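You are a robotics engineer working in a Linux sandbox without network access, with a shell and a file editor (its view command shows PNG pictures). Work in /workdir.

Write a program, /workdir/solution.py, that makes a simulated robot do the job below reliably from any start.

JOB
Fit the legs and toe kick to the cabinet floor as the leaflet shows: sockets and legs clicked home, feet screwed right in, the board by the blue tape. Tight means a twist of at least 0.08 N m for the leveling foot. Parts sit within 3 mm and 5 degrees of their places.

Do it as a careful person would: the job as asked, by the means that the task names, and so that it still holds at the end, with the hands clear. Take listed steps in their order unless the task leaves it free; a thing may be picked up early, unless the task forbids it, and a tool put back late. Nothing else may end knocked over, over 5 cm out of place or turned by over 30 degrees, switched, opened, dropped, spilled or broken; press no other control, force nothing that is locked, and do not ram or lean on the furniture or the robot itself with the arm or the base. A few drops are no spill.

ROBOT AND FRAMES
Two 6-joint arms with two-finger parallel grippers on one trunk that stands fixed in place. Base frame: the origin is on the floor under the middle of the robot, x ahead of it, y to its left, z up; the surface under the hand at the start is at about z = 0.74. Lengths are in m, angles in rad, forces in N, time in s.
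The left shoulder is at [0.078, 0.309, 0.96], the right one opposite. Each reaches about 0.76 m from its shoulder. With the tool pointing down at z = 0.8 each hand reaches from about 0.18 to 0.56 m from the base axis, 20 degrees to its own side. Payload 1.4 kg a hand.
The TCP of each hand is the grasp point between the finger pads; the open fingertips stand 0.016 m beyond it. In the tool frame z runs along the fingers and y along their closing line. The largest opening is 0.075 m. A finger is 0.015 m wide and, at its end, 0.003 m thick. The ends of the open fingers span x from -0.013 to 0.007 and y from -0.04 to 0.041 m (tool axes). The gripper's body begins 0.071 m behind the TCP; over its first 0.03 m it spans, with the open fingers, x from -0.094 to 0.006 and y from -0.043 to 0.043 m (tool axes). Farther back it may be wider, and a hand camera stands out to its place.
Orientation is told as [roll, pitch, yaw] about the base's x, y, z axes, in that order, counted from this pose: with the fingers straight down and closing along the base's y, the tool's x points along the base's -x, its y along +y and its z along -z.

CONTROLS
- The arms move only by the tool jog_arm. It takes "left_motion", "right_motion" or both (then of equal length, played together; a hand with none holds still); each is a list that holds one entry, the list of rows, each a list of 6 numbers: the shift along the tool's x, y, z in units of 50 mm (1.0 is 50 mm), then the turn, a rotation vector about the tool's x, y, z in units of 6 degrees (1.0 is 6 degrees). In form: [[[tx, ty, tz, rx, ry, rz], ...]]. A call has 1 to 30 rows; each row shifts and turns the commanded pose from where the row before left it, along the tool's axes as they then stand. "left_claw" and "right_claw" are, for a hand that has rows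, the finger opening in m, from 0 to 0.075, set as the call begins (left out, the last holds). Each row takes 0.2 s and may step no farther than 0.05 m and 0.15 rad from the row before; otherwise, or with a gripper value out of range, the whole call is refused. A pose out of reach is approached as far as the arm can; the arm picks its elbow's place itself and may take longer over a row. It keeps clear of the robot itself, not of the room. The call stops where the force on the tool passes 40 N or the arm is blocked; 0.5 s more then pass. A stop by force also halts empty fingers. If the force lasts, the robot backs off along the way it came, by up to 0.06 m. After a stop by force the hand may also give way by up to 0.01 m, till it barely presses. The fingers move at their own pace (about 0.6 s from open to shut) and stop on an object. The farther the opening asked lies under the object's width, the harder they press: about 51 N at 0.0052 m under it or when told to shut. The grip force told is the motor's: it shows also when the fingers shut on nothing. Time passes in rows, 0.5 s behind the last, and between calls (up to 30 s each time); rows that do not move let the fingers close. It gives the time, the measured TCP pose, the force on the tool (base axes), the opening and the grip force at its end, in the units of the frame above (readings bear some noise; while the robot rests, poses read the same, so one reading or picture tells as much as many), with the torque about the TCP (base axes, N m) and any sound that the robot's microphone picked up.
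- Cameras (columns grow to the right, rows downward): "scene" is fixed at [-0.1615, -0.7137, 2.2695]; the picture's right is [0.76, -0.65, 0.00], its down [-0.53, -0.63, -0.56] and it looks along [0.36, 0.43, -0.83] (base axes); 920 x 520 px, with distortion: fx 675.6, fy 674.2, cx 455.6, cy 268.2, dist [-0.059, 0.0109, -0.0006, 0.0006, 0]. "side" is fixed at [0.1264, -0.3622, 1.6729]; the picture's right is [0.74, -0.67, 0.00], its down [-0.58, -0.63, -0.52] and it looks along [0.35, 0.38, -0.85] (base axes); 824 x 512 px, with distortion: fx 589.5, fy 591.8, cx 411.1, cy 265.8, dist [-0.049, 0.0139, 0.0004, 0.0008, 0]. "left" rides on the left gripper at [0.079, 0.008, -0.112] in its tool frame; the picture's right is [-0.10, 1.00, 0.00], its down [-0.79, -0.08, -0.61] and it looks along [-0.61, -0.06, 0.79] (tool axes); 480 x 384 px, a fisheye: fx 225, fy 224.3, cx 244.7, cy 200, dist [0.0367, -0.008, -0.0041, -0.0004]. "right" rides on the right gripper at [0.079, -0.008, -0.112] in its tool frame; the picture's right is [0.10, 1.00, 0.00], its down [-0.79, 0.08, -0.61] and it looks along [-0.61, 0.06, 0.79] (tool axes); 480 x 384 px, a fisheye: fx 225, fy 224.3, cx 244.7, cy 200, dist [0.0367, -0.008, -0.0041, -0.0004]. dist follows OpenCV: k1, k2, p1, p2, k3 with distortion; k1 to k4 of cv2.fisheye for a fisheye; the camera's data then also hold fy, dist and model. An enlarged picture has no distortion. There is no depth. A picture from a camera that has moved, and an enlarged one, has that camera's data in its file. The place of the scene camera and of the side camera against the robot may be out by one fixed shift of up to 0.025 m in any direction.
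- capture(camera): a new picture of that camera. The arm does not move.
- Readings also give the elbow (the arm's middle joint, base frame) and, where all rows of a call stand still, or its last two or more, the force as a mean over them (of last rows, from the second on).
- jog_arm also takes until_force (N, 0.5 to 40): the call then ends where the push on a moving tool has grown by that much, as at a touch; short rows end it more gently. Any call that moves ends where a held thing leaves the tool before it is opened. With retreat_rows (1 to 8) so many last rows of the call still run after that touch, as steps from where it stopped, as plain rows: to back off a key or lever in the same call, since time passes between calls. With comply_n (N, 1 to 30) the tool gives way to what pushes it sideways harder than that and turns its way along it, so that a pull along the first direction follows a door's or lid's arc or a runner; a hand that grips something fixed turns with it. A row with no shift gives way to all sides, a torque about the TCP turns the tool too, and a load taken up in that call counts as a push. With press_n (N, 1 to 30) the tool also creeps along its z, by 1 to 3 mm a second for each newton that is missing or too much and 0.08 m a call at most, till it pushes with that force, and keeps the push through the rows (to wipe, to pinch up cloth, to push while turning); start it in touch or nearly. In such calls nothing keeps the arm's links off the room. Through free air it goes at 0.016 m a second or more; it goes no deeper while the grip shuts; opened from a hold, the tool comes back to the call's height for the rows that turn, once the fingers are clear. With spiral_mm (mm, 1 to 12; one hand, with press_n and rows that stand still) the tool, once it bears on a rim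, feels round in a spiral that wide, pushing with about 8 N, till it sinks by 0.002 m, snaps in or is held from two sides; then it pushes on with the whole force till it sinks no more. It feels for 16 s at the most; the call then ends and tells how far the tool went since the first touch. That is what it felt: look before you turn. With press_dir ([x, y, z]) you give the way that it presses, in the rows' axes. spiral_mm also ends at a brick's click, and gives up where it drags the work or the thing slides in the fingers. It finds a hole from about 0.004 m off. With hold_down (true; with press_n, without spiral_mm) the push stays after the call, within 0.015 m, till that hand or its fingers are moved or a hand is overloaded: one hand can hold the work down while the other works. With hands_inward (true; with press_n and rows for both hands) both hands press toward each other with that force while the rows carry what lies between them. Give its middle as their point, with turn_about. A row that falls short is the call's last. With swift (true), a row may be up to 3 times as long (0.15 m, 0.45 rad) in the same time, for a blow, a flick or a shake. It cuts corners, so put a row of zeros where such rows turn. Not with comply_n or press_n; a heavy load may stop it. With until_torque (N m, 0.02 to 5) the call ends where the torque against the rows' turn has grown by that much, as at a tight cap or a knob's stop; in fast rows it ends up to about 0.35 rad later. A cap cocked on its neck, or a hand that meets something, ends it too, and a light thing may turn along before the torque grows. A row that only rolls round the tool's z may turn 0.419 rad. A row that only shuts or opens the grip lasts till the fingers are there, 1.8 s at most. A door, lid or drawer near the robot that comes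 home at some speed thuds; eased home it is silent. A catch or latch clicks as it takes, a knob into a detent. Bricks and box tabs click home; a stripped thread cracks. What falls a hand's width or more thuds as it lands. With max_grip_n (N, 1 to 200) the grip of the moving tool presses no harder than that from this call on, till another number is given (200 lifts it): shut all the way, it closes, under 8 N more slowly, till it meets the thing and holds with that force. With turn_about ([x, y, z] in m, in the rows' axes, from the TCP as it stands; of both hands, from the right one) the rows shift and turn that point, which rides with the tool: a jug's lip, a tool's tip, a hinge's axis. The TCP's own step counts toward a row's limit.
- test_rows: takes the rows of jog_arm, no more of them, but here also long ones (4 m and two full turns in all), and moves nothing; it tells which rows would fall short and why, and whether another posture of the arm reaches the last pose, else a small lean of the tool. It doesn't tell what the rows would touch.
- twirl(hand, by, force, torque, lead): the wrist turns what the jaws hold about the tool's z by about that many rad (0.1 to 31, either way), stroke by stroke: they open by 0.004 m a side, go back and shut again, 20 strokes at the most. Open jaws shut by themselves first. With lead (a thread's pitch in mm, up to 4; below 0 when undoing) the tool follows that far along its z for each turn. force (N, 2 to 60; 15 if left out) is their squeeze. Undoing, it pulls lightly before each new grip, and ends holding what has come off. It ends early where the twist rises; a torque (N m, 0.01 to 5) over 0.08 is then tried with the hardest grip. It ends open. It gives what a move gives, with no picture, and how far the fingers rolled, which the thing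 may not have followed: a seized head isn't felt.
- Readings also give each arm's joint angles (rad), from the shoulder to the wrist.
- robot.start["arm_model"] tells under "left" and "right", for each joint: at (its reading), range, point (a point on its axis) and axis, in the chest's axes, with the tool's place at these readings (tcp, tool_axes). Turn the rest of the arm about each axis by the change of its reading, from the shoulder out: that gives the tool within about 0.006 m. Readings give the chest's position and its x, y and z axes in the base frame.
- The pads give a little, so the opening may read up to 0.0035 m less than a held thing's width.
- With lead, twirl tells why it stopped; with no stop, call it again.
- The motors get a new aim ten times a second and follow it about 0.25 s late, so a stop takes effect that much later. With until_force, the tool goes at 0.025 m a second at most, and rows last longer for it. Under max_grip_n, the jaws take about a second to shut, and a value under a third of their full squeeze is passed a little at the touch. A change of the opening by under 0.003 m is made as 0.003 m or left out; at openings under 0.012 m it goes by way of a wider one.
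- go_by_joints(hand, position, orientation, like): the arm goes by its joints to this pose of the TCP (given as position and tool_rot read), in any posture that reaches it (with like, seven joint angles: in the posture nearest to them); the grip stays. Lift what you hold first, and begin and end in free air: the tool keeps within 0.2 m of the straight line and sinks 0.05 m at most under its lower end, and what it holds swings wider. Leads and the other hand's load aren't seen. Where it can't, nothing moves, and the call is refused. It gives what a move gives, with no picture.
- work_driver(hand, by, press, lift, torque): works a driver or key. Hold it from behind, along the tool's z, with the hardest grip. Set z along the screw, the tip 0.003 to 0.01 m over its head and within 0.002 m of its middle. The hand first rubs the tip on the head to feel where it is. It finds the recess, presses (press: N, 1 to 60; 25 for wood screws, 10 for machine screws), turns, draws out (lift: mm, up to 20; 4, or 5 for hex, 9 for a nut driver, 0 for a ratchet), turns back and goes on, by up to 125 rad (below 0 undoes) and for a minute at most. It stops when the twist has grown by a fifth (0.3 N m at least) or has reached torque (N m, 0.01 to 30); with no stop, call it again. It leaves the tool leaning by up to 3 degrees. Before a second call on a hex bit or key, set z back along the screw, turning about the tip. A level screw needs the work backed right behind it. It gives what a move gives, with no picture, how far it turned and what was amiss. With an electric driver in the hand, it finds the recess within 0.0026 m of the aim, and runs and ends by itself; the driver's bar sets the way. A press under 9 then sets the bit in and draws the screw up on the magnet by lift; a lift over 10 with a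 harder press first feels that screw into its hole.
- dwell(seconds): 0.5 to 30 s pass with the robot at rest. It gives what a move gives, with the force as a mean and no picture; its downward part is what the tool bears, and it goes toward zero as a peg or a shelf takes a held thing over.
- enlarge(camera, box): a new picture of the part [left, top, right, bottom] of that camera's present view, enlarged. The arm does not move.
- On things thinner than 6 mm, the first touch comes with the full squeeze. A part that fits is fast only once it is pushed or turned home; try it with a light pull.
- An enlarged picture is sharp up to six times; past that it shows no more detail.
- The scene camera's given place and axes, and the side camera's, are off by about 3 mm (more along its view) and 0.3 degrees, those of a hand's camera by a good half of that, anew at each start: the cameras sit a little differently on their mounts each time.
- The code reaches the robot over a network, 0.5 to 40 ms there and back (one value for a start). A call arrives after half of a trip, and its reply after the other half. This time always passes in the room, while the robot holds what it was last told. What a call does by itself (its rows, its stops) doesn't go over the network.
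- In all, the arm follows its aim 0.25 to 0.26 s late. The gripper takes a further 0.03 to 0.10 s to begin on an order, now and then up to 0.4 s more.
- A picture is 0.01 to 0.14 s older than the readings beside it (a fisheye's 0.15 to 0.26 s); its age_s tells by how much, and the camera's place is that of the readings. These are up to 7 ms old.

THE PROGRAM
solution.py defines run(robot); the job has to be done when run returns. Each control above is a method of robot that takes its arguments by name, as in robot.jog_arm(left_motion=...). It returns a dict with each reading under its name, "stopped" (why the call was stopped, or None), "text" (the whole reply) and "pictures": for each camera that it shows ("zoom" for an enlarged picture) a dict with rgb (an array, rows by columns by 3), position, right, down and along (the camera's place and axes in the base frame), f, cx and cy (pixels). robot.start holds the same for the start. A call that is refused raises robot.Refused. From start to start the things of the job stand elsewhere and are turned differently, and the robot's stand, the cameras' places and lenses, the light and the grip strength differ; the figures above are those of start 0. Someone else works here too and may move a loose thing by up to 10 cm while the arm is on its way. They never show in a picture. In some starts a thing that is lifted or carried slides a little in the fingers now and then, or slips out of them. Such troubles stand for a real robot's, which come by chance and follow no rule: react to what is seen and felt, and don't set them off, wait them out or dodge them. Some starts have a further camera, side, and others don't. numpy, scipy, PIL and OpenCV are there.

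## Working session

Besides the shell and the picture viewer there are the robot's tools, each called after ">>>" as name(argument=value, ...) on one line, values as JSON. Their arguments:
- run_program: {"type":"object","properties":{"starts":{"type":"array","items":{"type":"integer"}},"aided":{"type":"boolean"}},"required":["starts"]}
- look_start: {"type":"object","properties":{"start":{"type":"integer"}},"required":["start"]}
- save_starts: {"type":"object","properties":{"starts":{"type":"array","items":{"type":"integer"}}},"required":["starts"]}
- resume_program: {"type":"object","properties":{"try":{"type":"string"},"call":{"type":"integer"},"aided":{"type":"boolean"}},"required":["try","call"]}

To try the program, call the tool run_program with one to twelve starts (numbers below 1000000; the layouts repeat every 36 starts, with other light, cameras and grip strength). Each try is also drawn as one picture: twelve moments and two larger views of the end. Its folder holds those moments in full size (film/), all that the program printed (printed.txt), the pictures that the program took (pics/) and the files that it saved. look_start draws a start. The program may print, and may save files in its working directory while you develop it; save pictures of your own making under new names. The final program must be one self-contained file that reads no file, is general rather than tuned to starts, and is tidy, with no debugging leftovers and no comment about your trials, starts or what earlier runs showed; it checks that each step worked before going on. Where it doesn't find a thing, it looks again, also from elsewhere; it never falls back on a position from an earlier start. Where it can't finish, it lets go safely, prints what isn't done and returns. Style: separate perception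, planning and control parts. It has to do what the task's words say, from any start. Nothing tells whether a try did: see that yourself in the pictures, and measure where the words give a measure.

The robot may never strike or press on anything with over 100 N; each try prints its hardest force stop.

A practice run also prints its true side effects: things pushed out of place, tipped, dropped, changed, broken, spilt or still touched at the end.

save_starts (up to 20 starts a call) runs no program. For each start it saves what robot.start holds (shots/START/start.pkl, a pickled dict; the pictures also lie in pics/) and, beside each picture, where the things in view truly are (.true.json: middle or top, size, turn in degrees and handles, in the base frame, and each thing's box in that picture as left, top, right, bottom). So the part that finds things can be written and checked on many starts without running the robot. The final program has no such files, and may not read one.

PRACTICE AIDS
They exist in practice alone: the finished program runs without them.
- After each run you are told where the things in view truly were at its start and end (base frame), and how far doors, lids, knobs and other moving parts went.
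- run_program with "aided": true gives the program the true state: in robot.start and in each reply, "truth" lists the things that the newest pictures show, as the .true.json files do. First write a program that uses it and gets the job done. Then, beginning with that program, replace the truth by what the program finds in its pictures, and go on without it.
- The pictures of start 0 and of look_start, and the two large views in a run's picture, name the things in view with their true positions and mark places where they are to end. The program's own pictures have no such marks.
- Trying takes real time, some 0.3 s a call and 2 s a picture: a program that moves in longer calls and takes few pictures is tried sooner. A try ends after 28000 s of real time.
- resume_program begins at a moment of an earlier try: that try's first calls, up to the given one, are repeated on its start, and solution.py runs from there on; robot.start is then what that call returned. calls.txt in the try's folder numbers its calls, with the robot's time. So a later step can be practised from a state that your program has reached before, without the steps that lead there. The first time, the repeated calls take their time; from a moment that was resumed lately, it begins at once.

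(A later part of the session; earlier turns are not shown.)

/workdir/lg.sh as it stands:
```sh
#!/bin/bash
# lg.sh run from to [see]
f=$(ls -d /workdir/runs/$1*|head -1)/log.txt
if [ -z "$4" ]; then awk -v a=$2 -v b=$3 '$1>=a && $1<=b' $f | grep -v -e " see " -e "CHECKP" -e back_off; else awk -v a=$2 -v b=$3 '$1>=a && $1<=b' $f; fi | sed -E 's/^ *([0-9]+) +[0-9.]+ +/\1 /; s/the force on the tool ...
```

```bash
cd /workdir; cat src/b_see.py
```

```text
# ======================================================================================
# Perception
# ======================================================================================


def picture_pose(picture):
    """The pose of a picture's camera, as the robot reads it."""
    pose = shift(*picture["position"])
    pose[:3, :3] = Rotation.from_matrix(np.c_[picture["right"], picture["down"], picture["along"]]).as_matrix()
    return pose


class View:
    """A picture from a hand camera; mount is the camera's pose in the tool frame."""

    def __init__(self, picture, linkage, mount, opening):
        self.linkage, self.mount = linkage, mount
        self.joints = linkage.backward(picture_pose(picture) @ inverse(mount))
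        self.rgb = np.asarray(picture["rgb"], np.float32)
        self.log = np.log(self.rgb + 10)
        self.focal = np.array([picture["f"], picture.get("fy") or picture["f"]])
        self.centre = np.array([picture["cx"], picture["cy"]])
        self.fisheye = picture["dist"] if picture.get("model") == "fisheye" else None
        self.size = np.array(self.rgb.shape[1::-1])
        self.update_pose()
        self.open = self._open_pixels(opening)

    def update_pose(self):
        self.pose = self.linkage.camera_pose(self.joints, self.mount)

    @property
    def eye(self):
        return place_of(self.pose)

    def _bent(self, angle):
        return angle * np.polyval([*self.fisheye[::-1], 1.0], angle ** 2)

    def pixels_of(self, local):
        if self.fisheye is None:
            return self.centre + self.focal * local[..., :2] / np.maximum(local[..., 2:], 1e-3)
        off_axis = np.hypot(local[..., 0], local[..., 1]) + 1e-12
        angle = np.minimum(np.arctan2(off_axis, local[..., 2]), 1.5)
        return self.centre + self.focal * local[..., :2] * (self._bent(angle) / off_axis)[..., None]

    def project(self, points):
        return self.pixels_of((points - self.eye) @ self.pose[:3, :3])

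    def on_plane(self, pixels, height):
        """Where the rays of these pixels meet a level plane."""
        flat = (np.asarray(pixels, float) - self.centre) / self.focal
        if self.fisheye is not None:
            angles = np.linspace(0, 1.5, 150)
            flat = unit(flat) * np.tan(np.interp(np.linalg.norm(flat, axis=-1, keepdims=True), self._bent(angles), angles))
        rays = np.concatenate([flat, np.ones_like(flat[..., :1])], -1) @ self.pose[:3, :3].T
        return self.eye + rays * (height - self.eye[2]) / np.minimum(rays[..., 2:], -1e-3)

    def scale(self, point):
        """Pixels per metre at a point."""
        return self.focal[0] / np.linalg.norm(point - self.eye)

    def fill(self, mask, pixels, value):
        hull = cv2.convexHull(np.clip(pixels, -4000, 4000).round().astype(np.int32))
        cv2.fillConvexPoly(mask, hull, value)

    def _open_pixels(self, opening):
        """Mask of the pixels that show neither the robot's hand nor the rim of the lens."""
        mask = np.zeros(self.rgb.shape[:2], np.uint8)
        mask[3:-3, 3:-3] = 1
        if self.fisheye is not None:
            mask &= cv2.circle(np.zeros_like(mask), tuple(int(c) for c in self.centre), int(1.1 * self.focal[0]), 1, -1)
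        bodies = [HAND_BODY.corners()]
        for side, outline in itertools.product((-1, 1), (FINGER[:4], FINGER[2:6], FINGER[4:])):
            x, z, thickness = outline.T
            bodies.append(np.vstack([np.c_[x, side * (opening / 2 + out), z] for out in (0 * x, thickness)]))
        for corners in bodies:
            padded = (corners[:, None] + 2.5 * MM * np.vstack([np.eye(3), -np.eye(3)])).reshape(-1, 3)
            spans = (corners[:, None] + corners[None]).reshape(-1, 3) / 2
            self.fill(mask, self.pixels_of(apply(inverse(self.mount), np.vstack([padded, spans]))), 0)
        return mask.astype(np.float32)

    def meets(self, points, thing, margin):
        """The multiple of the way to each point at which the sight meets a thing, swollen by the margin."""
        rays, entries = points - self.eye, np.full(len(points), np.inf)
        near = np.linalg.norm(np.cross(unit(rays), thing.middle - self.eye), axis=1) < thing.shape.radius + 2 * margin
        if near.any():
            entries[near] = thing.shape.entry(apply(inverse(thing.pose), self.eye), rays[near] @ thing.pose[:3, :3], -margin)
        return entries

    def shows(self, points, others=(), tints=np.zeros((1, 3))):
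        """Which points are in the picture, not hidden by the hand or the others, and not seen against like tints."""
        seen = sample(self.open, self.project(points)) > 0.5
        for thing in others:
            alike = (unit(tints) @ unit(thing.shape.tints).T).max(1).min() > 0.85
            seen &= self.meets(points, thing, 1 * MM) > (9.0 if alike else 0.985)
        return seen


def sample(image, pixels):
    """Image values at an array of pixel places; zero outside the image."""
    if pixels.size == 0:
        return np.zeros(pixels.shape[:-1] + image.shape[2:])
    grid = pixels.reshape(-1, pixels.shape[-2] if pixels.ndim > 1 else 1, 2).astype(np.float32)
    return cv2.remap(image, grid, None, cv2.INTER_LINEAR).reshape(pixels.shape[:-1] + image.shape[2:])


class Outline:
    """The edges of a shape that a view should show, and how they move in it when the shape moves."""

    def __init__(self, view, shape, pose, others=()):
        eye = apply(inverse(pose), view.eye)
        edges = np.vstack([shape.edges] + [self._flanks(solid, eye, shape.spacing) for solid in shape.solids if solid.round])
        rays = edges[:, :3] - eye
        if shape.flat:
            side = edges[:, 2] * (np.cross(edges[:, 3:], UP) * rays).sum(1) * view.focal[0] / (rays ** 2).sum(1)
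            seen = (edges[:, 2] == 0) | (side > 3)  # a lower edge shows where the side over it is some pixels wide
        else:
            seen = shape.entry(eye, rays, 0.3 * MM) > 1
        seen &= np.linalg.norm(np.cross(edges[:, 3:], unit(rays)), axis=1) > 0.2
        self.expected = np.count_nonzero(seen)
        seen &= view.shows(apply(pose, edges[:, :3]), others, shape.tints)
        edges, rays = edges[seen], rays[seen]
        across = np.cross(edges[:, 3:], UP) if shape.flat else unit(np.cross(edges[:, 3:], rays))
        if shape.flat:
            self.border = np.ones(len(edges), bool)
        else:
            ahead, behind = (np.isfinite(shape.entry(eye, rays + side * 1.2 * MM * across)) for side in (1, -1))
            self.border = ahead != behind
            across[ahead & ~behind] *= -1
        self.view, self.shape = view, shape
        self.points, self.tangents, self.across = edges[:, :3], edges[:, 3:], across
        self.move_to(pose)

    @staticmethod
    def _flanks(solid, eye, spacing):
        """The two lines along which the sight grazes a cylinder."""
        radius, (bottom, top) = solid.half[0] / MM, (solid.middle[2] + np.array([-1, 1]) * solid.half[2]) / MM
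        spread = np.arccos(min(1.0, solid.half[0] / (np.hypot(*eye[:2]) + 1e-9)))
        feet = [radius * np.array([np.cos(a), np.sin(a)]) for a in np.arctan2(eye[1], eye[0]) + np.array([-spread, spread])]
        return np.vstack([line((*foot, bottom), (*foot, top), spacing) for foot in feet])[:None if spread > 0.2 else 0]

    def move_to(self, pose):
        """Project the edges anew; flow tells how their pixels follow a twist about the shape's middle."""
        points, rotation = apply(pose, self.points), pose[:3, :3]
        self.pixels = self.view.project(points)
        slope = np.stack([self.view.project(points + 1e-5 * axis) - self.pixels for axis in np.eye(3)], -1) / 1e-5
        tangents = unit(np.einsum("nij,nj->ni", slope, self.tangents @ rotation.T))
        self.normals = tangents[:, ::-1] * [1, -1]
        self.normals *= np.sign(np.einsum("ni,nij,nj->n", self.normals, slope, self.across @ rotation.T))[:, None]
        levers = points - apply(pose, self.shape.middle)
        self.flow = np.concatenate([slope, np.cross(levers[:, None], slope)], -1)
        self.normal_flow = np.einsum("ni,nij->nj", self.normals, self.flow)
        self.scale = self.view.scale(apply(pose, self.shape.middle))

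    @cached_property
    def tinted(self):
        return self.view.log @ self.shape.tints.T

    def contrasts(self, twists):
        """The mean contrast along the border after each twist, taken over a width that suits their spread."""
        used, view = np.flatnonzero(self.border), self.view
        used = used[::1 + len(used) // 160]
        reaches = np.maximum(np.array([1.3, self.shape.spacing * (4.8 if self.shape.flat else 1.6)]) * MM * self.scale, [1.5, 2.0])
        reach = np.clip(0.7 * np.sqrt(np.mean((twists @ self.normal_flow[used].T) ** 2)), *reaches)
        image = np.atleast_3d(cv2.blur(self.tinted, (2 * int(0.7 * reach) + 1,) * 2))
        pixels = self.pixels[used] + (twists @ self.flow[used].reshape(-1, 6).T).reshape(len(twists), -1, 2)
        inner, outer = pixels - reach * self.normals[used], pixels + reach * self.normals[used]
        contrast = np.tanh(1.3 * (sample(image, inner) - sample(image, outer)).max(-1))
        return (contrast * sample(view.open, inner) * sample(view.open, outer)).mean(1)


def outlines_in(looks, shape, pose):
    """A shape's outline in each view that shows enough of it. Looks are views, each with the things that may hide it there."""
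    outlines = (Outline(view, shape, pose, others) for view, others in looks.items())
    return [outline for outline in outlines if np.count_nonzero(outline.border) >= 10]


@dataclass
class Sighting:
    pose: np.ndarray
    covariance: np.ndarray
    match: float  # share of the edges in view, or of the border alone, that the picture bears out
    detail: float  # that share of all those edges
    in_view: float  # share of the edges that nothing hides

    def good(self, match=0.55, in_view=0.25):
        return self.match >= match and self.in_view >= in_view


def doubt(millimetres, degrees, frame=np.eye(4)):
    """Covariance of a twist from its standard deviations along and about a frame's axes."""
    axes = np.kron(np.eye(2), frame[:3, :3])
    sizes = np.r_[np.broadcast_to(millimetres, 3) * MM, np.broadcast_to(degrees, 3) * DEG]
    return axes @ np.diag(sizes ** 2) @ axes.T


def search(looks, shape, pose, covariance, rounds=7, count=500):
    """Coarse pose: draw poses round the guess and close in on those whose border has the most contrast."""
    outlines, random = outlines_in(looks, shape, pose), np.random.default_rng(0)
    information, spread, total, best = inverse(covariance), 2.0 * covariance, np.zeros(6), 0.0
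    for _ in range(rounds if outlines else 0):
        twists = random.standard_normal((count, 6)) @ np.linalg.cholesky(spread).T
        twists[0] = 0
        scores = np.mean([outline.contrasts(twists) for outline in outlines], 0)
        order = np.argsort(0.004 * np.einsum("ni,ij,nj->n", twists + total, information, twists + total) - scores)
        elite = twists[order[:count // 16]]
        step, best = elite[:len(elite) // 3].mean(0), scores[order[0]]
        spread = 1.3 * (elite - step).T @ (elite - step) / len(elite) + 0.04 * spread
        pose, total = moved(pose, step, apply(pose, shape.middle)), total + step
        for outline in outlines:
            outline.move_to(pose)
    return pose, float(best)


def find_edges(outline, reach):
    """Offset along each normal to the best edge within reach, and how clear that edge is."""
    steps = np.arange(-reach - 3, reach + 3.01, 0.5)
    colours = sample(outline.view.rgb, outline.pixels[:, None] + steps[:, None] * outline.normals[:, None]) + 10
    light = colours ** 1.6
    slope = np.linalg.norm(gaussian_filter1d(light, 1.6, axis=1, order=1), axis=2)
    change = gaussian_filter1d(np.log(colours), 1.6, axis=1, order=1) * 5
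    contrast = np.where(outline.border[:, None], outline.shape.contrast(-change), 1.2 * np.linalg.norm(change, axis=2))
    peaks = np.zeros(slope.shape, bool)
    peaks[:, 1:-1] = (slope[:, 1:-1] >= slope[:, :-2]) & (slope[:, 1:-1] > slope[:, 2:])
    merit = peaks * (np.abs(steps) <= reach) * np.clip(contrast, 0, 0.8) * (1 - 0.5 * (steps / reach) ** 2)
    rows, best = np.arange(len(merit)), np.clip(merit.argmax(1), 1, len(steps) - 2)
    before, at, after = (slope[rows, best + k] for k in (-1, 0, 1))
    offsets = steps[best] + 0.25 * np.clip((before - after) / np.minimum(before - 2 * at + after, -1e-6), -1, 1)
    return offsets, np.clip((merit[rows, best] - 0.08) / 0.2, 0, 1)


def refine(looks, shape, pose, guess, covariance):
    """Exact pose: fit the shape's edges to those of the pictures, starting near them."""
    information, centred = inverse(covariance), shift(*shape.middle)

    def edges(outline, width):
        """For each point: its offset from the picture's edge and its flow, both in grains; its clearness, its weight and its kind."""
        grain = max(0.6, shape.grain * outline.scale)
        offsets, clear = find_edges(outline, round(2 * width * grain) + 1)
        trust = clear * np.where(outline.border, 1, 0.6) / (1 + clear.sum() / (40 if shape.flat else 12))  # neighbouring points err alike
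        return offsets / grain, outline.normal_flow / grain, clear, trust, outline.points[:, 2] == 0 if shape.flat else outline.border

    for width in (4.0, 2.5, 1.6, 1.0, 1.0):
        outlines = outlines_in(looks, shape, pose)
        if not outlines:
            return Sighting(guess, covariance, 0.0, 0.0, 0.0)
        offsets, flow, clear, trust, plain = map(np.concatenate, zip(*(edges(outline, width) for outline in outlines)))
        strayed, twist = twist_between(guess @ centred, pose @ centred), np.zeros(6)
        for _ in range(4):
            weights = trust / (1 + ((offsets - flow @ twist) / width) ** 2) ** 2
            normal = flow.T @ (flow * weights[:, None]) + information
            twist = np.linalg.solve(normal, flow.T @ (weights * offsets) - information @ strayed)
        pose = moved(pose, twist, apply(pose, shape.middle))
    hits, expected = (np.abs(offsets - flow @ twist) < 1.6) & (clear > 0.4), sum(outline.expected for outline in outlines)
    return Sighting(pose, inverse(normal), max(hits[plain].sum() / max(plain.sum(), 1), hits.mean()), hits.mean(), len(hits) / expected)


def locate(looks, shape, guess, covariance):
    """Where a thing is that should be near the guess."""
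    starts = [search(looks, shape, guess, covariance)[0], guess]
    sightings = [refine(looks, shape, starts[0], guess, covariance)]
    if sightings[0].detail < 0.97 if shape.flat else sightings[0].match < 0.85:
        starts[0] = search(looks, shape, guess, 2 * covariance, rounds=9, count=1200)[0]
        sightings += [refine(looks, shape, start, guess, covariance) for start in starts]
    return max(sightings, key=lambda sighting: (sighting.match + sighting.detail) * min(sighting.in_view, 0.5) ** 0.3)


def locate_board(looks, guess, covariance):
    """Like locate; but since some of the board's long edges fit in many places, a middling fit is tried anew from round about."""
    best, random = locate(looks, BOARD, guess, covariance), np.random.default_rng(0)
    for twist in random.multivariate_normal(np.zeros(6), 2 * covariance, 6):
        if best.match < 0.85:
            start = search(looks, BOARD, moved(guess, twist, apply(guess, BOARD.middle)), covariance, rounds=9)[0]
            other = refine(looks, BOARD, start, guess, covariance)
            best = other if other.match > best.match + 0.05 else best
    return best


def carried(lever):
    """The matrix that takes a twist about one point to the same twist about a point that lies the lever away."""
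    matrix = np.eye(6)
    matrix[:3, 3:] = np.cross(np.eye(3), lever).T
    return matrix


def pivot_doubt(lever, millimetres, degrees, frame=np.eye(4)):
    """Covariance of a thing's twist when it may shift, and turn about a pivot from which it lies the lever away."""
    return carried(lever) @ doubt(millimetres, degrees, frame) @ carried(lever).T


def camera_doubt(view, point, millimetres, degrees):
    """Covariance of a thing's seeming twist about a point, when the camera's own pose is in doubt."""
    return pivot_doubt(point - view.eye, millimetres, degrees)


def from_above(view, image, xs, ys, height):
    """The image laid out on a level grid, and the mask of the cells that the view shows."""
    pixels = view.project(np.stack(np.broadcast_arrays(xs[None], ys[:, None], height), -1))
    return sample(image, pixels), sample(view.open, pixels)


def guess_panel(view, count=4):
    """The likeliest poses of a bright oblong with a blue strip on it."""
    cell = 6 * MM
    xs, ys = np.arange(-0.05, 0.95, cell), np.arange(-0.6, 0.8, cell)
    log, shown = from_above(view, view.log, xs, ys, PANEL_Z)
    bright, blue = log[..., 2], log[..., 2] - log[..., 0]
    bright = np.tanh(3 * (bright - np.percentile(bright[shown > 0], 95) + 0.4)) * shown
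    blue = np.tanh(3 * np.maximum(blue - np.median(blue[bright > 0.5]) - 0.2, 0)) * shown
    grid = np.stack(np.meshgrid(*[np.arange(-48, 49) * cell] * 2, [0.0]), -1)[:, :, 0]
    found = []
    for yaw in np.arange(0, 360, 4) * DEG:
        x, y, _ = np.moveaxis(apply(turn("z", -yaw), grid), -1, 0) / MM
        outside = np.maximum(np.abs(x) - 205, np.abs(y) - 135)
        strip = (np.abs(x) < 100) & (np.abs(y - 86) < 16)
        inner, outer = (outside < 0) & (outside > -36), (outside > 0) & (outside < 36)
        score = (cv2.filter2D(bright.astype(np.float32), -1, (inner / inner.sum() - outer / outer.sum()).astype(np.float32))
                 + cv2.filter2D(blue.astype(np.float32), -1, (strip / strip.sum()).astype(np.float32)))
        row, column = np.unravel_index(score.argmax(), score.shape)
        found.append((score.max(), shift(xs[column], ys[row], PANEL_Z) @ turn("z", yaw)))
    return [pose for _, pose in sorted(found, key=lambda item: -item[0])[:3 * count:3]]


def blobs(view, shape, middle, span, known):
    """Places within span of the middle where something of a shape's colour stands out, the clearest first."""
    cell, height = 4 * MM, TABLE_Z + 22 * MM
    xs, ys = (np.arange(centre - span, centre + span, cell) for centre in middle[:2])
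    cells = np.stack(np.broadcast_arrays(xs[None], ys[:, None], height), -1).reshape(-1, 3)
    tinted, weight = from_above(view, view.log @ shape.tints.mean(0), xs, ys, height)
    for thing in known:
        weight *= np.isinf(view.meets(cells, thing, 4 * MM)).reshape(weight.shape)

    def mean(size):
        return cv2.GaussianBlur(tinted * weight, (0, 0), size / cell) / (cv2.GaussianBlur(weight, (0, 0), size / cell) + 0.05)

    response = (mean(13 * MM) - mean(45 * MM)) * cv2.GaussianBlur(weight, (0, 0), 8 * MM / cell)
    rows, columns = np.nonzero((response > 0.2) & (response == cv2.dilate(response, np.ones((9, 9)))))
    order = np.argsort(-response[rows, columns])
    return [np.array([xs[column], ys[row], height]) for row, column in zip(rows[order], columns[order])]


def identify(view, shapes, spot, support, others, least=0.62):
    """Which of the shapes rests near the spot, and how; None if none of them matches that well."""
    found, aim_doubt = [], camera_doubt(view, spot, 3, 0.6)
    for shape, rest in [(shape, rest) for shape in shapes for rest in shape.rests]:
        tilt = lean_of(rest)
        count = 1 if shape.round and abs(np.sin(tilt)) < 0.1 else 8
        guesses = [shape.resting(spot, support, rest, k * (1 if shape is LEG else 2) * np.pi / count) for k in range(count)]
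        doubts = [aim_doubt + doubt((spread, spread, 1), (1.5, 1.5, 18)) for spread in ((12, 4) if count == 1 else (12,))]
        trials = [(*search({view: others}, shape, guess, unsure, count=300 + 600 // count), guess)
                  for guess, unsure in itertools.product(guesses, doubts)]
        for pose, score, guess in sorted(trials, key=lambda trial: -trial[1])[:2]:
            if score > 0.3:
                guess = moved(guess, twist_between(guess, pose) * [1, 1, 0, 0, 0, 1])
                sighting = refine({view: others}, shape, pose, guess, aim_doubt + doubt((6, 6, 1), (2, 2, 10)))
                likely = 0.15 * (tilt == 0 and shape.round) - 0.1 * (tilt > 3)
                if sighting.match > 0.5 and has_colour(view, shape, sighting.pose, others):
                    found.append((sighting.match + 0.5 * sighting.detail + likely, sighting, shape))
    _, sighting, shape = max(found, key=lambda item: item[0], default=(0, None, None))
    return Thing(shape, sighting.pose, shape is not LEG) if found and sighting.good(max(least, 1.42 - sighting.in_view), 0.55) else None


def identify_askew(view, shapes, spot, support, others):
    """The like for a part that leans on something, in any attitude at all."""
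    found, aim_doubt = [], camera_doubt(view, spot, 3, 0.6)
    for shape in shapes:
        guesses = [shape.resting(spot, support, turn("y", tilt * DEG) @ turn("z", spin * DEG), yaw * DEG)
                   for tilt in range(15, 180, 30) for yaw in np.linspace(0, 360, 3 + int(9 * np.sin(tilt * DEG)), endpoint=False)
                   for spin in range(0, 360, 360 if shape.round else 45)]
        trials = [search({view: others}, shape, guess, aim_doubt + doubt((10, 10, 3), 12), count=250) for guess in guesses]
        for pose, _ in sorted(trials, key=lambda trial: -trial[1])[:12]:
            sighting = locate({view: others}, shape, pose, doubt(4, 8))
            if sighting.good(0.75, 0.6) and has_colour(view, shape, sighting.pose, others):
                found.append((sighting.match + sighting.detail, Thing(shape, sighting.pose, shape is not LEG)))
    return max(found, key=lambda item: item[0], default=(0, None))[1]


def has_colour(view, shape, pose, others):
    """Whether the inside of a shape's outline has that shape's colour, nearly all the way round."""
    outline = Outline(view, shape, pose, others)
    if np.count_nonzero(outline.border) < 10:
        return False
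    pixels, across = outline.pixels[outline.border], outline.normals[outline.border] * 2 * MM * view.scale(place_of(pose))
    change = sample(view.log, pixels - across) - sample(view.log, pixels + across)
    least, usual = np.percentile(shape.contrast(change), [25, 50])
    brighter, on_wood = np.median(change.mean(1)), np.median(change[:, 2] - change[:, 0]) > 0.15
    if shape is FOOT:
        return least > (0.45 if on_wood else 0.25) and usual < 3 and (-0.3 if on_wood else -0.75) < brighter < 0.6
    return least > 0.28 and usual > 0.45 and (shape is CLIP or brighter < -0.22)


def tell_ends(view, leg, others):
    """Settle which way round a leg is, if the view shows whether one of its ends is open."""
    upper = apply(inverse(leg.pose), view.eye)[2] > 40 * MM
    end = (leg.pose if upper else leg.pose @ LEG_FLIPPED) @ shift(0, 0, 80 * MM)
    bore = apply(end, np.vstack([circle(radius, 0, 12)[:, :3] for radius in (3, 6, 8.5)]))
    rim = apply(end, circle(13.3, 0, 24)[:, :3])
    if unit(view.eye - place_of(end)) @ end[:3, 2] > 0.25 and view.shows(np.vstack([bore, rim]), others).mean() > 0.9:
        grey = view.log.mean(2)
        depth = np.median(sample(grey, view.project(rim))) - np.percentile(sample(grey, view.project(bore)), 30)
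        if depth > 0.3 or abs(depth) < 0.12:
            leg.pose = leg.pose if upper == (depth > 0.3) else leg.pose @ LEG_FLIPPED
            leg.ends_known = True


def find_channel(view, home, others):
    """The pose of a fitted clip that may be turned any way from its home; None if its channel is hidden."""
    look, trials = {view: [*others, Thing(CLIP_RING, home)]}, []

    def unsure(pose):
        return pivot_doubt(pose[:3, :3] @ CLIP_CHANNEL.middle, 1.0, (0.3, 0.3, 8))

    for guess in home @ turn("z", np.arange(0, 360, 20) * DEG):
        pose, score = search(look, CLIP_CHANNEL, guess, unsure(guess), rounds=5, count=160)
        trials.append(((score - 0.3) * np.count_nonzero(Outline(view, CLIP_CHANNEL, pose, look[view]).border), pose))
    likely = [home] + [pose for _, pose in sorted(trials, key=lambda trial: -trial[0])[:3]]
    best = max((refine(look, CLIP_CHANNEL, pose, pose, unsure(pose)) for pose in likely),
               key=lambda sighting: (sighting.match + sighting.detail) * min(sighting.in_view, 0.5) ** 0.3)
    if not best.good(0.45, 0.3):
        return None
    guess = home @ turn("z", yaw_of(inverse(home) @ best.pose))
    whole = locate({view: others}, FITTED_CLIP, guess, pivot_doubt(guess[:3, :3] @ CLIP.middle, (1.2, 1.2, 0.6), (0.3, 0.3, 4)))
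    return whole.pose if whole.good(0.5, 0.05) else guess


def calibrate(panel_pose, looks):
    """Fit the arms' errors and the panel's pose to (view, sighting of the panel) pairs; returns that pose."""
    linkages = list(dict.fromkeys(view.linkage for view, _ in looks))
    seen = []
    for view, sighting in looks:
        lever = carried(place_of(sighting.pose) - place_of(view.linkage.true_pose(view.joints)))
        play = lever @ view.linkage.jacobian(view.joints) * 0.15 * DEG
        weight = inverse(np.linalg.cholesky(sighting.covariance + play @ play.T + doubt(0.5, 0.05)))
        seen.append((view, inverse(view.pose) @ sighting.pose, weight))

    def panel_at(values):
        return shift(values[0], values[1], 0) @ level(panel_pose, PANEL_Z) @ turn("z", values[2])

    def misses(values):
        for linkage, errors in zip(linkages, values[3:].reshape(len(linkages), -1)):
            linkage.errors = errors * Linkage.ERROR_SIZE
        usual = [place_of(linkage.true_pose(Linkage.USUAL) - linkage.forward(Linkage.USUAL)) / (5 * MM) for linkage in linkages]
        return np.concatenate([values[3:]] + usual + [
            weight @ twist_between(panel_at(values), view.linkage.camera_pose(view.joints, view.mount) @ local)
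            for view, local, weight in seen])

    start = np.concatenate([np.zeros(3)] + [linkage.errors / Linkage.ERROR_SIZE for linkage in linkages])
    best = least_squares(misses, start, loss="cauchy", f_scale=3.0, x_scale="jac", max_nfev=25).x
    misses(best)
    for (view, sighting), (_, local, _) in zip(looks, seen):
        view.update_pose()
        sighting.pose = view.pose @ local
    return panel_at(best)


def find_strips(panel, sockets, feet):
    """The poses of the two strips beside the panel: one along the line that most sockets stand on, the other under some feet."""
    spots = [apply(inverse(panel.pose), thing.middle)[:2] for thing in sockets if lean_of(thing.pose) < 0.1]
    most, strips = 0, []
    for first, second in itertools.permutations([spot for spot in spots if abs(spot[0]) < 0.3], 2):
        along = unit(second - first)
        votes = sum(abs((spot - first) @ [along[1], -along[0]]) < 4 * MM for spot in spots)
        if along[1] > np.cos(9 * DEG) and votes > most:
            middle = first + along * (25 * MM - first[1])
            strip = level(panel.pose @ shift(*middle) @ turn("z", -np.arcsin(along[0])), TABLE_Z)
            spans = [span for foot in feet if abs((span := apply(inverse(strip), foot.middle)[0]) - STRIP_SPAN) < 9 * MM]
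            most, strips = votes, [strip, strip @ shift(np.mean([STRIP_SPAN, *spans, *spans]))]
    return strips
```

```bash
cd /workdir; for d in runs/063*; do echo $d $(grep -c . $d/calls.txt); grep Setback $d/printed.txt | sort | uniq -c | sort -rn | head -8; done
```

```text
runs/063_start181 1371
      2 Setback: the hand has strayed from the foot.
      1 Setback: the left arm did not get through (stopped in row 20 (left hand): the held thing left the tool; the commanded pose is now the measured one).
      1 Setback: a foot is not where it was.
runs/063_start183 397
      8 Setback: a leg is not where it was.
runs/063_start187 2514
      8 Setback: the board leans in its clips.
      1 Setback: the hand has strayed from the foot.
runs/063_start190 1502
      2 Setback: the hand has strayed from the foot.
      1 Setback: a clip lies otherwise than it seemed.
runs/063_start191 1938
      4 Setback: the right arm fell short of its goal.
      4 Setback: the board leans in its clips.
      1 Setback: the hand has strayed from the foot.
runs/063_start195 2149
      6 Setback: the board leans in its clips.
      4 Setback: a leg is not where it was.
      1 Setback: the right arm fell short of its goal.
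      1 Setback: the hand has strayed from the foot.
      1 Setback: the board is not in its channels.
runs/063_start197 1649
      7 Setback: a foot is not where it was.
      3 Setback: a leg is not where it was.
      2 Setback: the foot did not come up with the hand.
      1 Setback: the leg in the hand can't be made out.
      1 Setback: the leg did not go right home.
      1 Setback: the foot did not go right home.
runs/063_start198 2224
      7 Setback: the board leans in its clips.
      1 Setback: the right arm fell short of its goal.
      1 Setback: the cabinet floor is not where it was.
      1 Setback: a leg is not where it was.
runs/063_start202 1294
runs/063_start204 1446
      3 Setback: the hand has strayed from the foot.
runs/063_start207 1381
      9 Setback: a foot is not where it was.
      1 Setback: the foot did not go right home.
runs/063_start209 1100
      5 Setback: something is in the fingers' way to the foot.
      3 Setback: the left arm fell short of its goal.
      1 Setback: the hand has strayed from the foot.
      1 Setback: the foot did not go right home.
```

```bash
cd /workdir; for r in 181 190 204 187 191 195 209; do grep -n "strayed" runs/063_start$r/log.txt | cut -c1-90 | sed "s/^/$r /"; done
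```

```text
181 1018:1038 1543.3 PRINT Setback: the hand has strayed from the foot.
181 1202:1227 1841.9 PRINT Setback: the hand has strayed from the foot.
190 560: 658 1062.2 PRINT Setback: the hand has strayed from the foot.
190 913: 978 1458.0 PRINT Setback: the hand has strayed from the foot.
204 594: 656 1022.2 PRINT Setback: the hand has strayed from the foot.
204 1024:1052 1561.9 PRINT Setback: the hand has strayed from the foot.
204 1223:1253 1901.0 PRINT Setback: the hand has strayed from the foot.
187 1110:1162 1757.0 PRINT Setback: the hand has strayed from the foot.
191 518: 569  863.3 PRINT Setback: the hand has strayed from the foot.
195 958:1006 1608.7 PRINT Setback: the hand has strayed from the foot.
209 501: 520  827.0 PRINT Setback: the hand has strayed from the foot.
```

```bash
cd /workdir; ./lg.sh 063_start204 630 660 1 | cut -c1-140; echo; ./lg.sh 063_start190 645 660 1 | cut -c1-140
```

```text
630 swing > @120 F[-4. -1. 4.] T[0.03 0.01 0.02]
633 stroke > 720 tw 0.02 add -0.02
634 see #282 panel m0.96 d0.96 v0.54 [-1.8 -0.2 -0.9][-0.1 0.1 0.1]
635 see #283 foot m0.90 d0.87 v0.71 [1.0 0.5 0.6][-0.3 0.4 0.0]
635 foot_height > h 5.8 off[0.5 0.9] T:c(-1 13 20 t0 y3) l(0 1 45 t0 y-175) s(0 1 9 t0 y-40) f(0 1 83 t0 y6)
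635 miss > @0 [0.0 2.0 -0.5][0.0 -0.2 -0.1]
636 grip > w 49.8
637 swing > @120 F[-4. -2. 3.] T[ 0.09 -0.05 0.04]
640 stroke > 840 tw 0.04 add -0.02
641 see #284 panel m0.96 d0.96 v0.55 [1.4 0.7 1.1][0.1 -0.1 -0.0]
642 see #285 foot m0.84 d0.84 v0.69 [-0.7 -0.1 -2.5][0.0 -0.3 0.0]
642 foot_height > h 3.3 off[0.6 0.1] T:c(-1 13 20 t0 y3) l(-1 1 45 t0 y-175) s(0 1 9 t0 y-40) f(-1 1 82 t0 y-114)
642 miss > @0 [-0.5 1.8 -0.3][-0.2 0.4 -0.2]
643 grip > w 49.6
644 swing > @120 F[-4. -2. 3.] T[ 0.07 -0.01 0.03]
647 stroke > 960 tw 0.03 add -0.01
648 see #286 panel m0.96 d0.96 v0.55 [0.6 -0.6 -0.2][-0.0 -0.0 -0.1]
649 see #287 foot m0.83 d0.83 v0.70 [-0.1 -0.5 -1.1][0.2 -0.1 0.0]
649 foot_height > h 2.2 off[1.1 -0.0] T:c(-1 13 20 t0 y2) l(0 1 45 t0 y-175) s(0 1 9 t0 y-40) f(0 1 81 t0 y126)
649 miss > @0 [0.1 0.7 -1.0][-0.2 0.3 -0.4]
650 grip > w 50.0
651 swing > @75 F[1. 2. 3.] T[ 0.01 -0.05 0.07]
654 stroke > 1035 tw 0.07 add 0.00
655 see #288 panel m0.97 d0.97 v0.53 [-0.3 0.5 0.7][0.0 0.0 0.1]
656 see #289 foot m0.84 d0.83 v0.70 [-0.4 0.0 -0.4][0.0 -0.2 0.0]
656 foot_height > h 1.7 off[1.1 -0.4] T:c(-1 13 20 t0 y2) l(0 1 45 t0 y-176) s(0 1 9 t0 y-40) f(0 1 81 t0 y51)
656 miss > @0 [2.6 3.1 2.4][0.1 -0.3 -0.3]
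656 PRINT Setback: the hand has strayed from the foot.
656 back_off left
658 back_off right

645 stroke > 840 tw 0.05 add 0.02
646 see #290 panel m1.00 d1.00 v0.25 [-0.4 0.0 -0.9][-0.0 0.1 0.2]
647 see #291 foot m1.00 d0.97 v0.67 [-0.2 -0.4 -0.2][0.2 -0.1 -0.0]
647 foot_height > h 5.4 off[1.2 0.2] T:c(0 12 20 t1 y0) l(0 0 45 t1 y-14) f(0 1 83 t1 y-83) s(0 0 9 t1 y-14)
647 miss > @0 [3.3 0.8 -0.8][-0.3 -0.1 -0.2]
649 see #292 panel m0.92 d0.92 v0.40 [3.9 -1.1 0.1][-0.2 -0.4 -0.1]
650 see #293 foot m0.78 d0.78 v0.74 [0.3 1.0 2.1][-0.6 0.1 0.0]
650 foot_height > h 4.1 off[-1.1 0.2] T:c(0 12 20 t1 y0) l(0 0 45 t1 y-14) f(0 1 83 t1 y-83) s(0 0 9 t1 y-14)
652 grip > w 50.0
653 swing > @120 F[-2. 1. 5.] T[ 0.08 -0.07 0.04]
656 stroke > 960 tw 0.04 add 0.01
657 see #294 panel m1.00 d1.00 v0.25 [-2.2 1.1 0.9][0.1 0.2 0.1]
658 see #295 foot m0.95 d0.95 v0.72 [-1.1 -1.6 -1.6][1.0 -0.5 0.0]
658 foot_height > h 2.6 off[0.7 -0.7] T:c(0 11 20 t0 y0) l(0 0 45 t0 y-14) f(0 0 81 t0 y157) s(0 0 9 t0 y-14)
658 miss > @0 [4.3 1.7 -0.6][-0.4 -0.2 -0.5]
658 PRINT Setback: the hand has strayed from the foot.
658 back_off left
```

```bash
cd /workdir; cat dev_head.py | head -150; cat dev_main.py | head -80; cat dev_1.py
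```

```text
# ---------------------------------------------------------------- dev
import pickle,time,sys,traceback
np.set_printoptions(precision=4,suppress=True,linewidth=200)
class Spy:
    def __init__(s,robot):
        s.r=robot;s.start=robot.start;s.Refused=robot.Refused;s.n=0;s.truth=robot.start.get('truth');s.clock=robot.start.get('clock',0);s.pic=None;s.npic=0;s.last=None
    def __getattr__(s,name):
        f=getattr(s.r,name)
        def g(**k):
            assert s.n<G.get('cap',3000),'cap';r=f(**k);s.n+=1;s.clock=r.get('clock',s.clock);s.last=r
            if r.get('pictures'): s.pic=list(r['pictures'].values())[0];s.truth=r.get('truth');s.npic+=1
            return r
        return g
def packed(p):
    q=dict(p);q['rgb']=cv2.imencode('.jpg',np.asarray(p['rgb'],np.uint8),[cv2.IMWRITE_JPEG_QUALITY,97,cv2.IMWRITE_JPEG_SAMPLING_FACTOR,cv2.IMWRITE_JPEG_SAMPLING_FACTOR_444])[1];return q
def guarded(f):
    def g(robot):
        try: f(robot)
        except Exception as e:
            tb=traceback.extract_tb(e.__traceback__);print('CRASH',repr(e),[(t.name,t.lineno) for t in tb[-4:]])
    return g

import io,functools,os
LOG=open('log.txt','w');G={}
def log(*a):
    s=G.get('spy');print('%4d %6.1f'%((s.n,s.clock) if s else (0,0)),*a,file=LOG,flush=True)
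def mm(v): return '['+' '.join('%.1f'%x for x in np.ravel(v)/MM)+']'
def dg(v): return '['+' '.join('%.1f'%x for x in np.ravel(v)/DEG)+']'
def tw(a,b): t=twist_between(a,b);return mm(t[:3])+dg(t[3:])
def brief(x):
    if isinstance(x,Arm): return x.side
    if isinstance(x,Shape): return x.name
    if isinstance(x,Thing): return '%s@%s/%.0f'%(x.shape.name,mm(x.middle),lean_of(x.pose)/DEG)
    if isinstance(x,Move): return '%s %s c%.1f lean%.0f al%.0f %s'%(x.arm.side,brief(x.thing),x.cost,np.arccos(-(x.thing.pose@x.grasp)[2,2].clip(-1,1))/DEG,np.arccos(-x.grasp[2,2].clip(-1,1))/DEG,'final' if x.final else 'stage'+mm(place_of(x.goal)))
    if isinstance(x,(str,int,bool)): return str(x)
    if isinstance(x,float): return '%.4f'%x
    return ''
def trace(cls,name,after=None,before=True):
    f=getattr(cls,name)
    @functools.wraps(f)
    def g(self,*a,**k):
        if before: log(name,*[b for b in map(brief,a) if b])
        r=f(self,*a,**k)
        if after:
            t=after(self,r,*a)
            if t: log('   ',name,'>',t)
        return r
    setattr(cls,name,g)
SHAPES={s.name:s for s in (FITTED_CLIP,CLIP_RING,CLIP_CHANNEL,PANEL,SOCKET,LEG,FOOT,CLIP,BOARD,LEAFLET,RACK,ROBOT_BEAM,HAND,LINK)}
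class Pk(pickle.Pickler):
    def persistent_id(s,o):
        if isinstance(o,Shape): return o.name
        if isinstance(o,Spy): return 'spy'
        if isinstance(o,View) : return 'view'
class Up(pickle.Unpickler):
    def persistent_load(s,i): return G['spy'] if i=='spy' else None if i=='view' else SHAPES[i]
    def find_class(s,m,n): return globals()[n] if n in globals() and m.split('.')[0] not in('numpy','builtins') else super().find_class(m,n)
def state(job):
    return dict(world=job.world.__dict__,arms=[{**a.__dict__,'linkage':a.linkage.errors} for a in job.arms])
def flat(o):
    if isinstance(o,(Thing,Load)):
        if id(o) not in flat.seen: flat.seen[id(o)]=('OBJ',type(o).__name__,id(o),{k:flat(v) for k,v in o.__dict__.items()})
        return flat.seen[id(o)]
    if isinstance(o,Shape): return ('SHAPE',o.name)
    if isinstance(o,(Spy,View)): return None
    if isinstance(o,dict): return ('DICT',[(flat(k),flat(v)) for k,v in o.items()])
    if isinstance(o,list): return [flat(v) for v in o]
    if isinstance(o,tuple): return ('TUP',[flat(v) for v in o])
    return o
def unflat(o,seen):
    if isinstance(o,list): return [unflat(v,seen) for v in o]
    if not isinstance(o,tuple): return o
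    if o[0]=='SHAPE': return SHAPES[o[1]]
    if o[0]=='DICT': return {unflat(k,seen):unflat(v,seen) for k,v in o[1]}
    if o[0]=='TUP': return tuple(unflat(v,seen) for v in o[1])
    if o[2] not in seen: seen[o[2]]=globals()[o[1]](**{k:unflat(v,seen) for k,v in o[3].items()})
    return seen[o[2]]
STATES={};CALLS=[]
def checkpoint(job,tag=''):
    flat.seen={};STATES[G['spy'].n]=pickle.dumps(flat(state(job)));pickle.dump(STATES,open('states.pkl','wb'));log('CHECKPOINT',tag)
def restore(job,folder,n):
    st=unflat(pickle.loads(pickle.load(open(folder+'/states.pkl','rb'))[n]),{})
    job.world.__dict__.update(st['world'])
    if job.world.panel_origin is None and job.world.panel:
        first=unflat(pickle.loads(sorted(pickle.load(open(folder+'/states.pkl','rb')).items())[0][1]),{});job.world.panel_origin=place_of(first['world']['panel'].pose)
    for a,d in zip(job.arms,st['arms']):
        a.linkage.errors=d['linkage']
        for k in d:
            if k not in('robot','linkage','lens'): setattr(a,k,d[k])
_cap=Spy.__getattr__
def _spy(s,name):
    g=_cap(s,name)
    def h(**k):
        r=g(**k)
        if name in('capture','enlarge'): s.cam=k['camera']
        elif r.get('stopped') or r.get('heard'): log('      !',str(r.get('stopped'))[15:75],'|',r.get('heard'),[r.get(h+'_force') for h in('left','right') if h+'_motion' in k] if r.get('heard') else '')
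        if name=='jog_arm' and 'job' in G:
            a=[a for a in G['job'].arms if a.side+'_motion' in k][0];CALLS.append((s.n,a.side,a.aim,k,{x:y for x,y in r.items() if x.startswith(a.side) or x in('stopped','heard')},sys._getframe(4).f_code.co_name))
        return r
    return h
Spy.__getattr__=_spy
@guarded
def run(robot):
    job=setup(robot)
    try:
        if job.persist(job.prepare):
            for t in job.world.loose: log(brief(t),t.ends_known)
            log('panel',mm(place_of(job.world.panel.pose)),'%.1f'%(yaw_of(job.world.panel.pose)/DEG))
            G['verbose']=1;checkpoint(job,'room')
            if job.persist(job.make_room): job.work()
        if not job.persist(job.withdraw): job.give_up()
        job.report()
    finally: finish(job)
```

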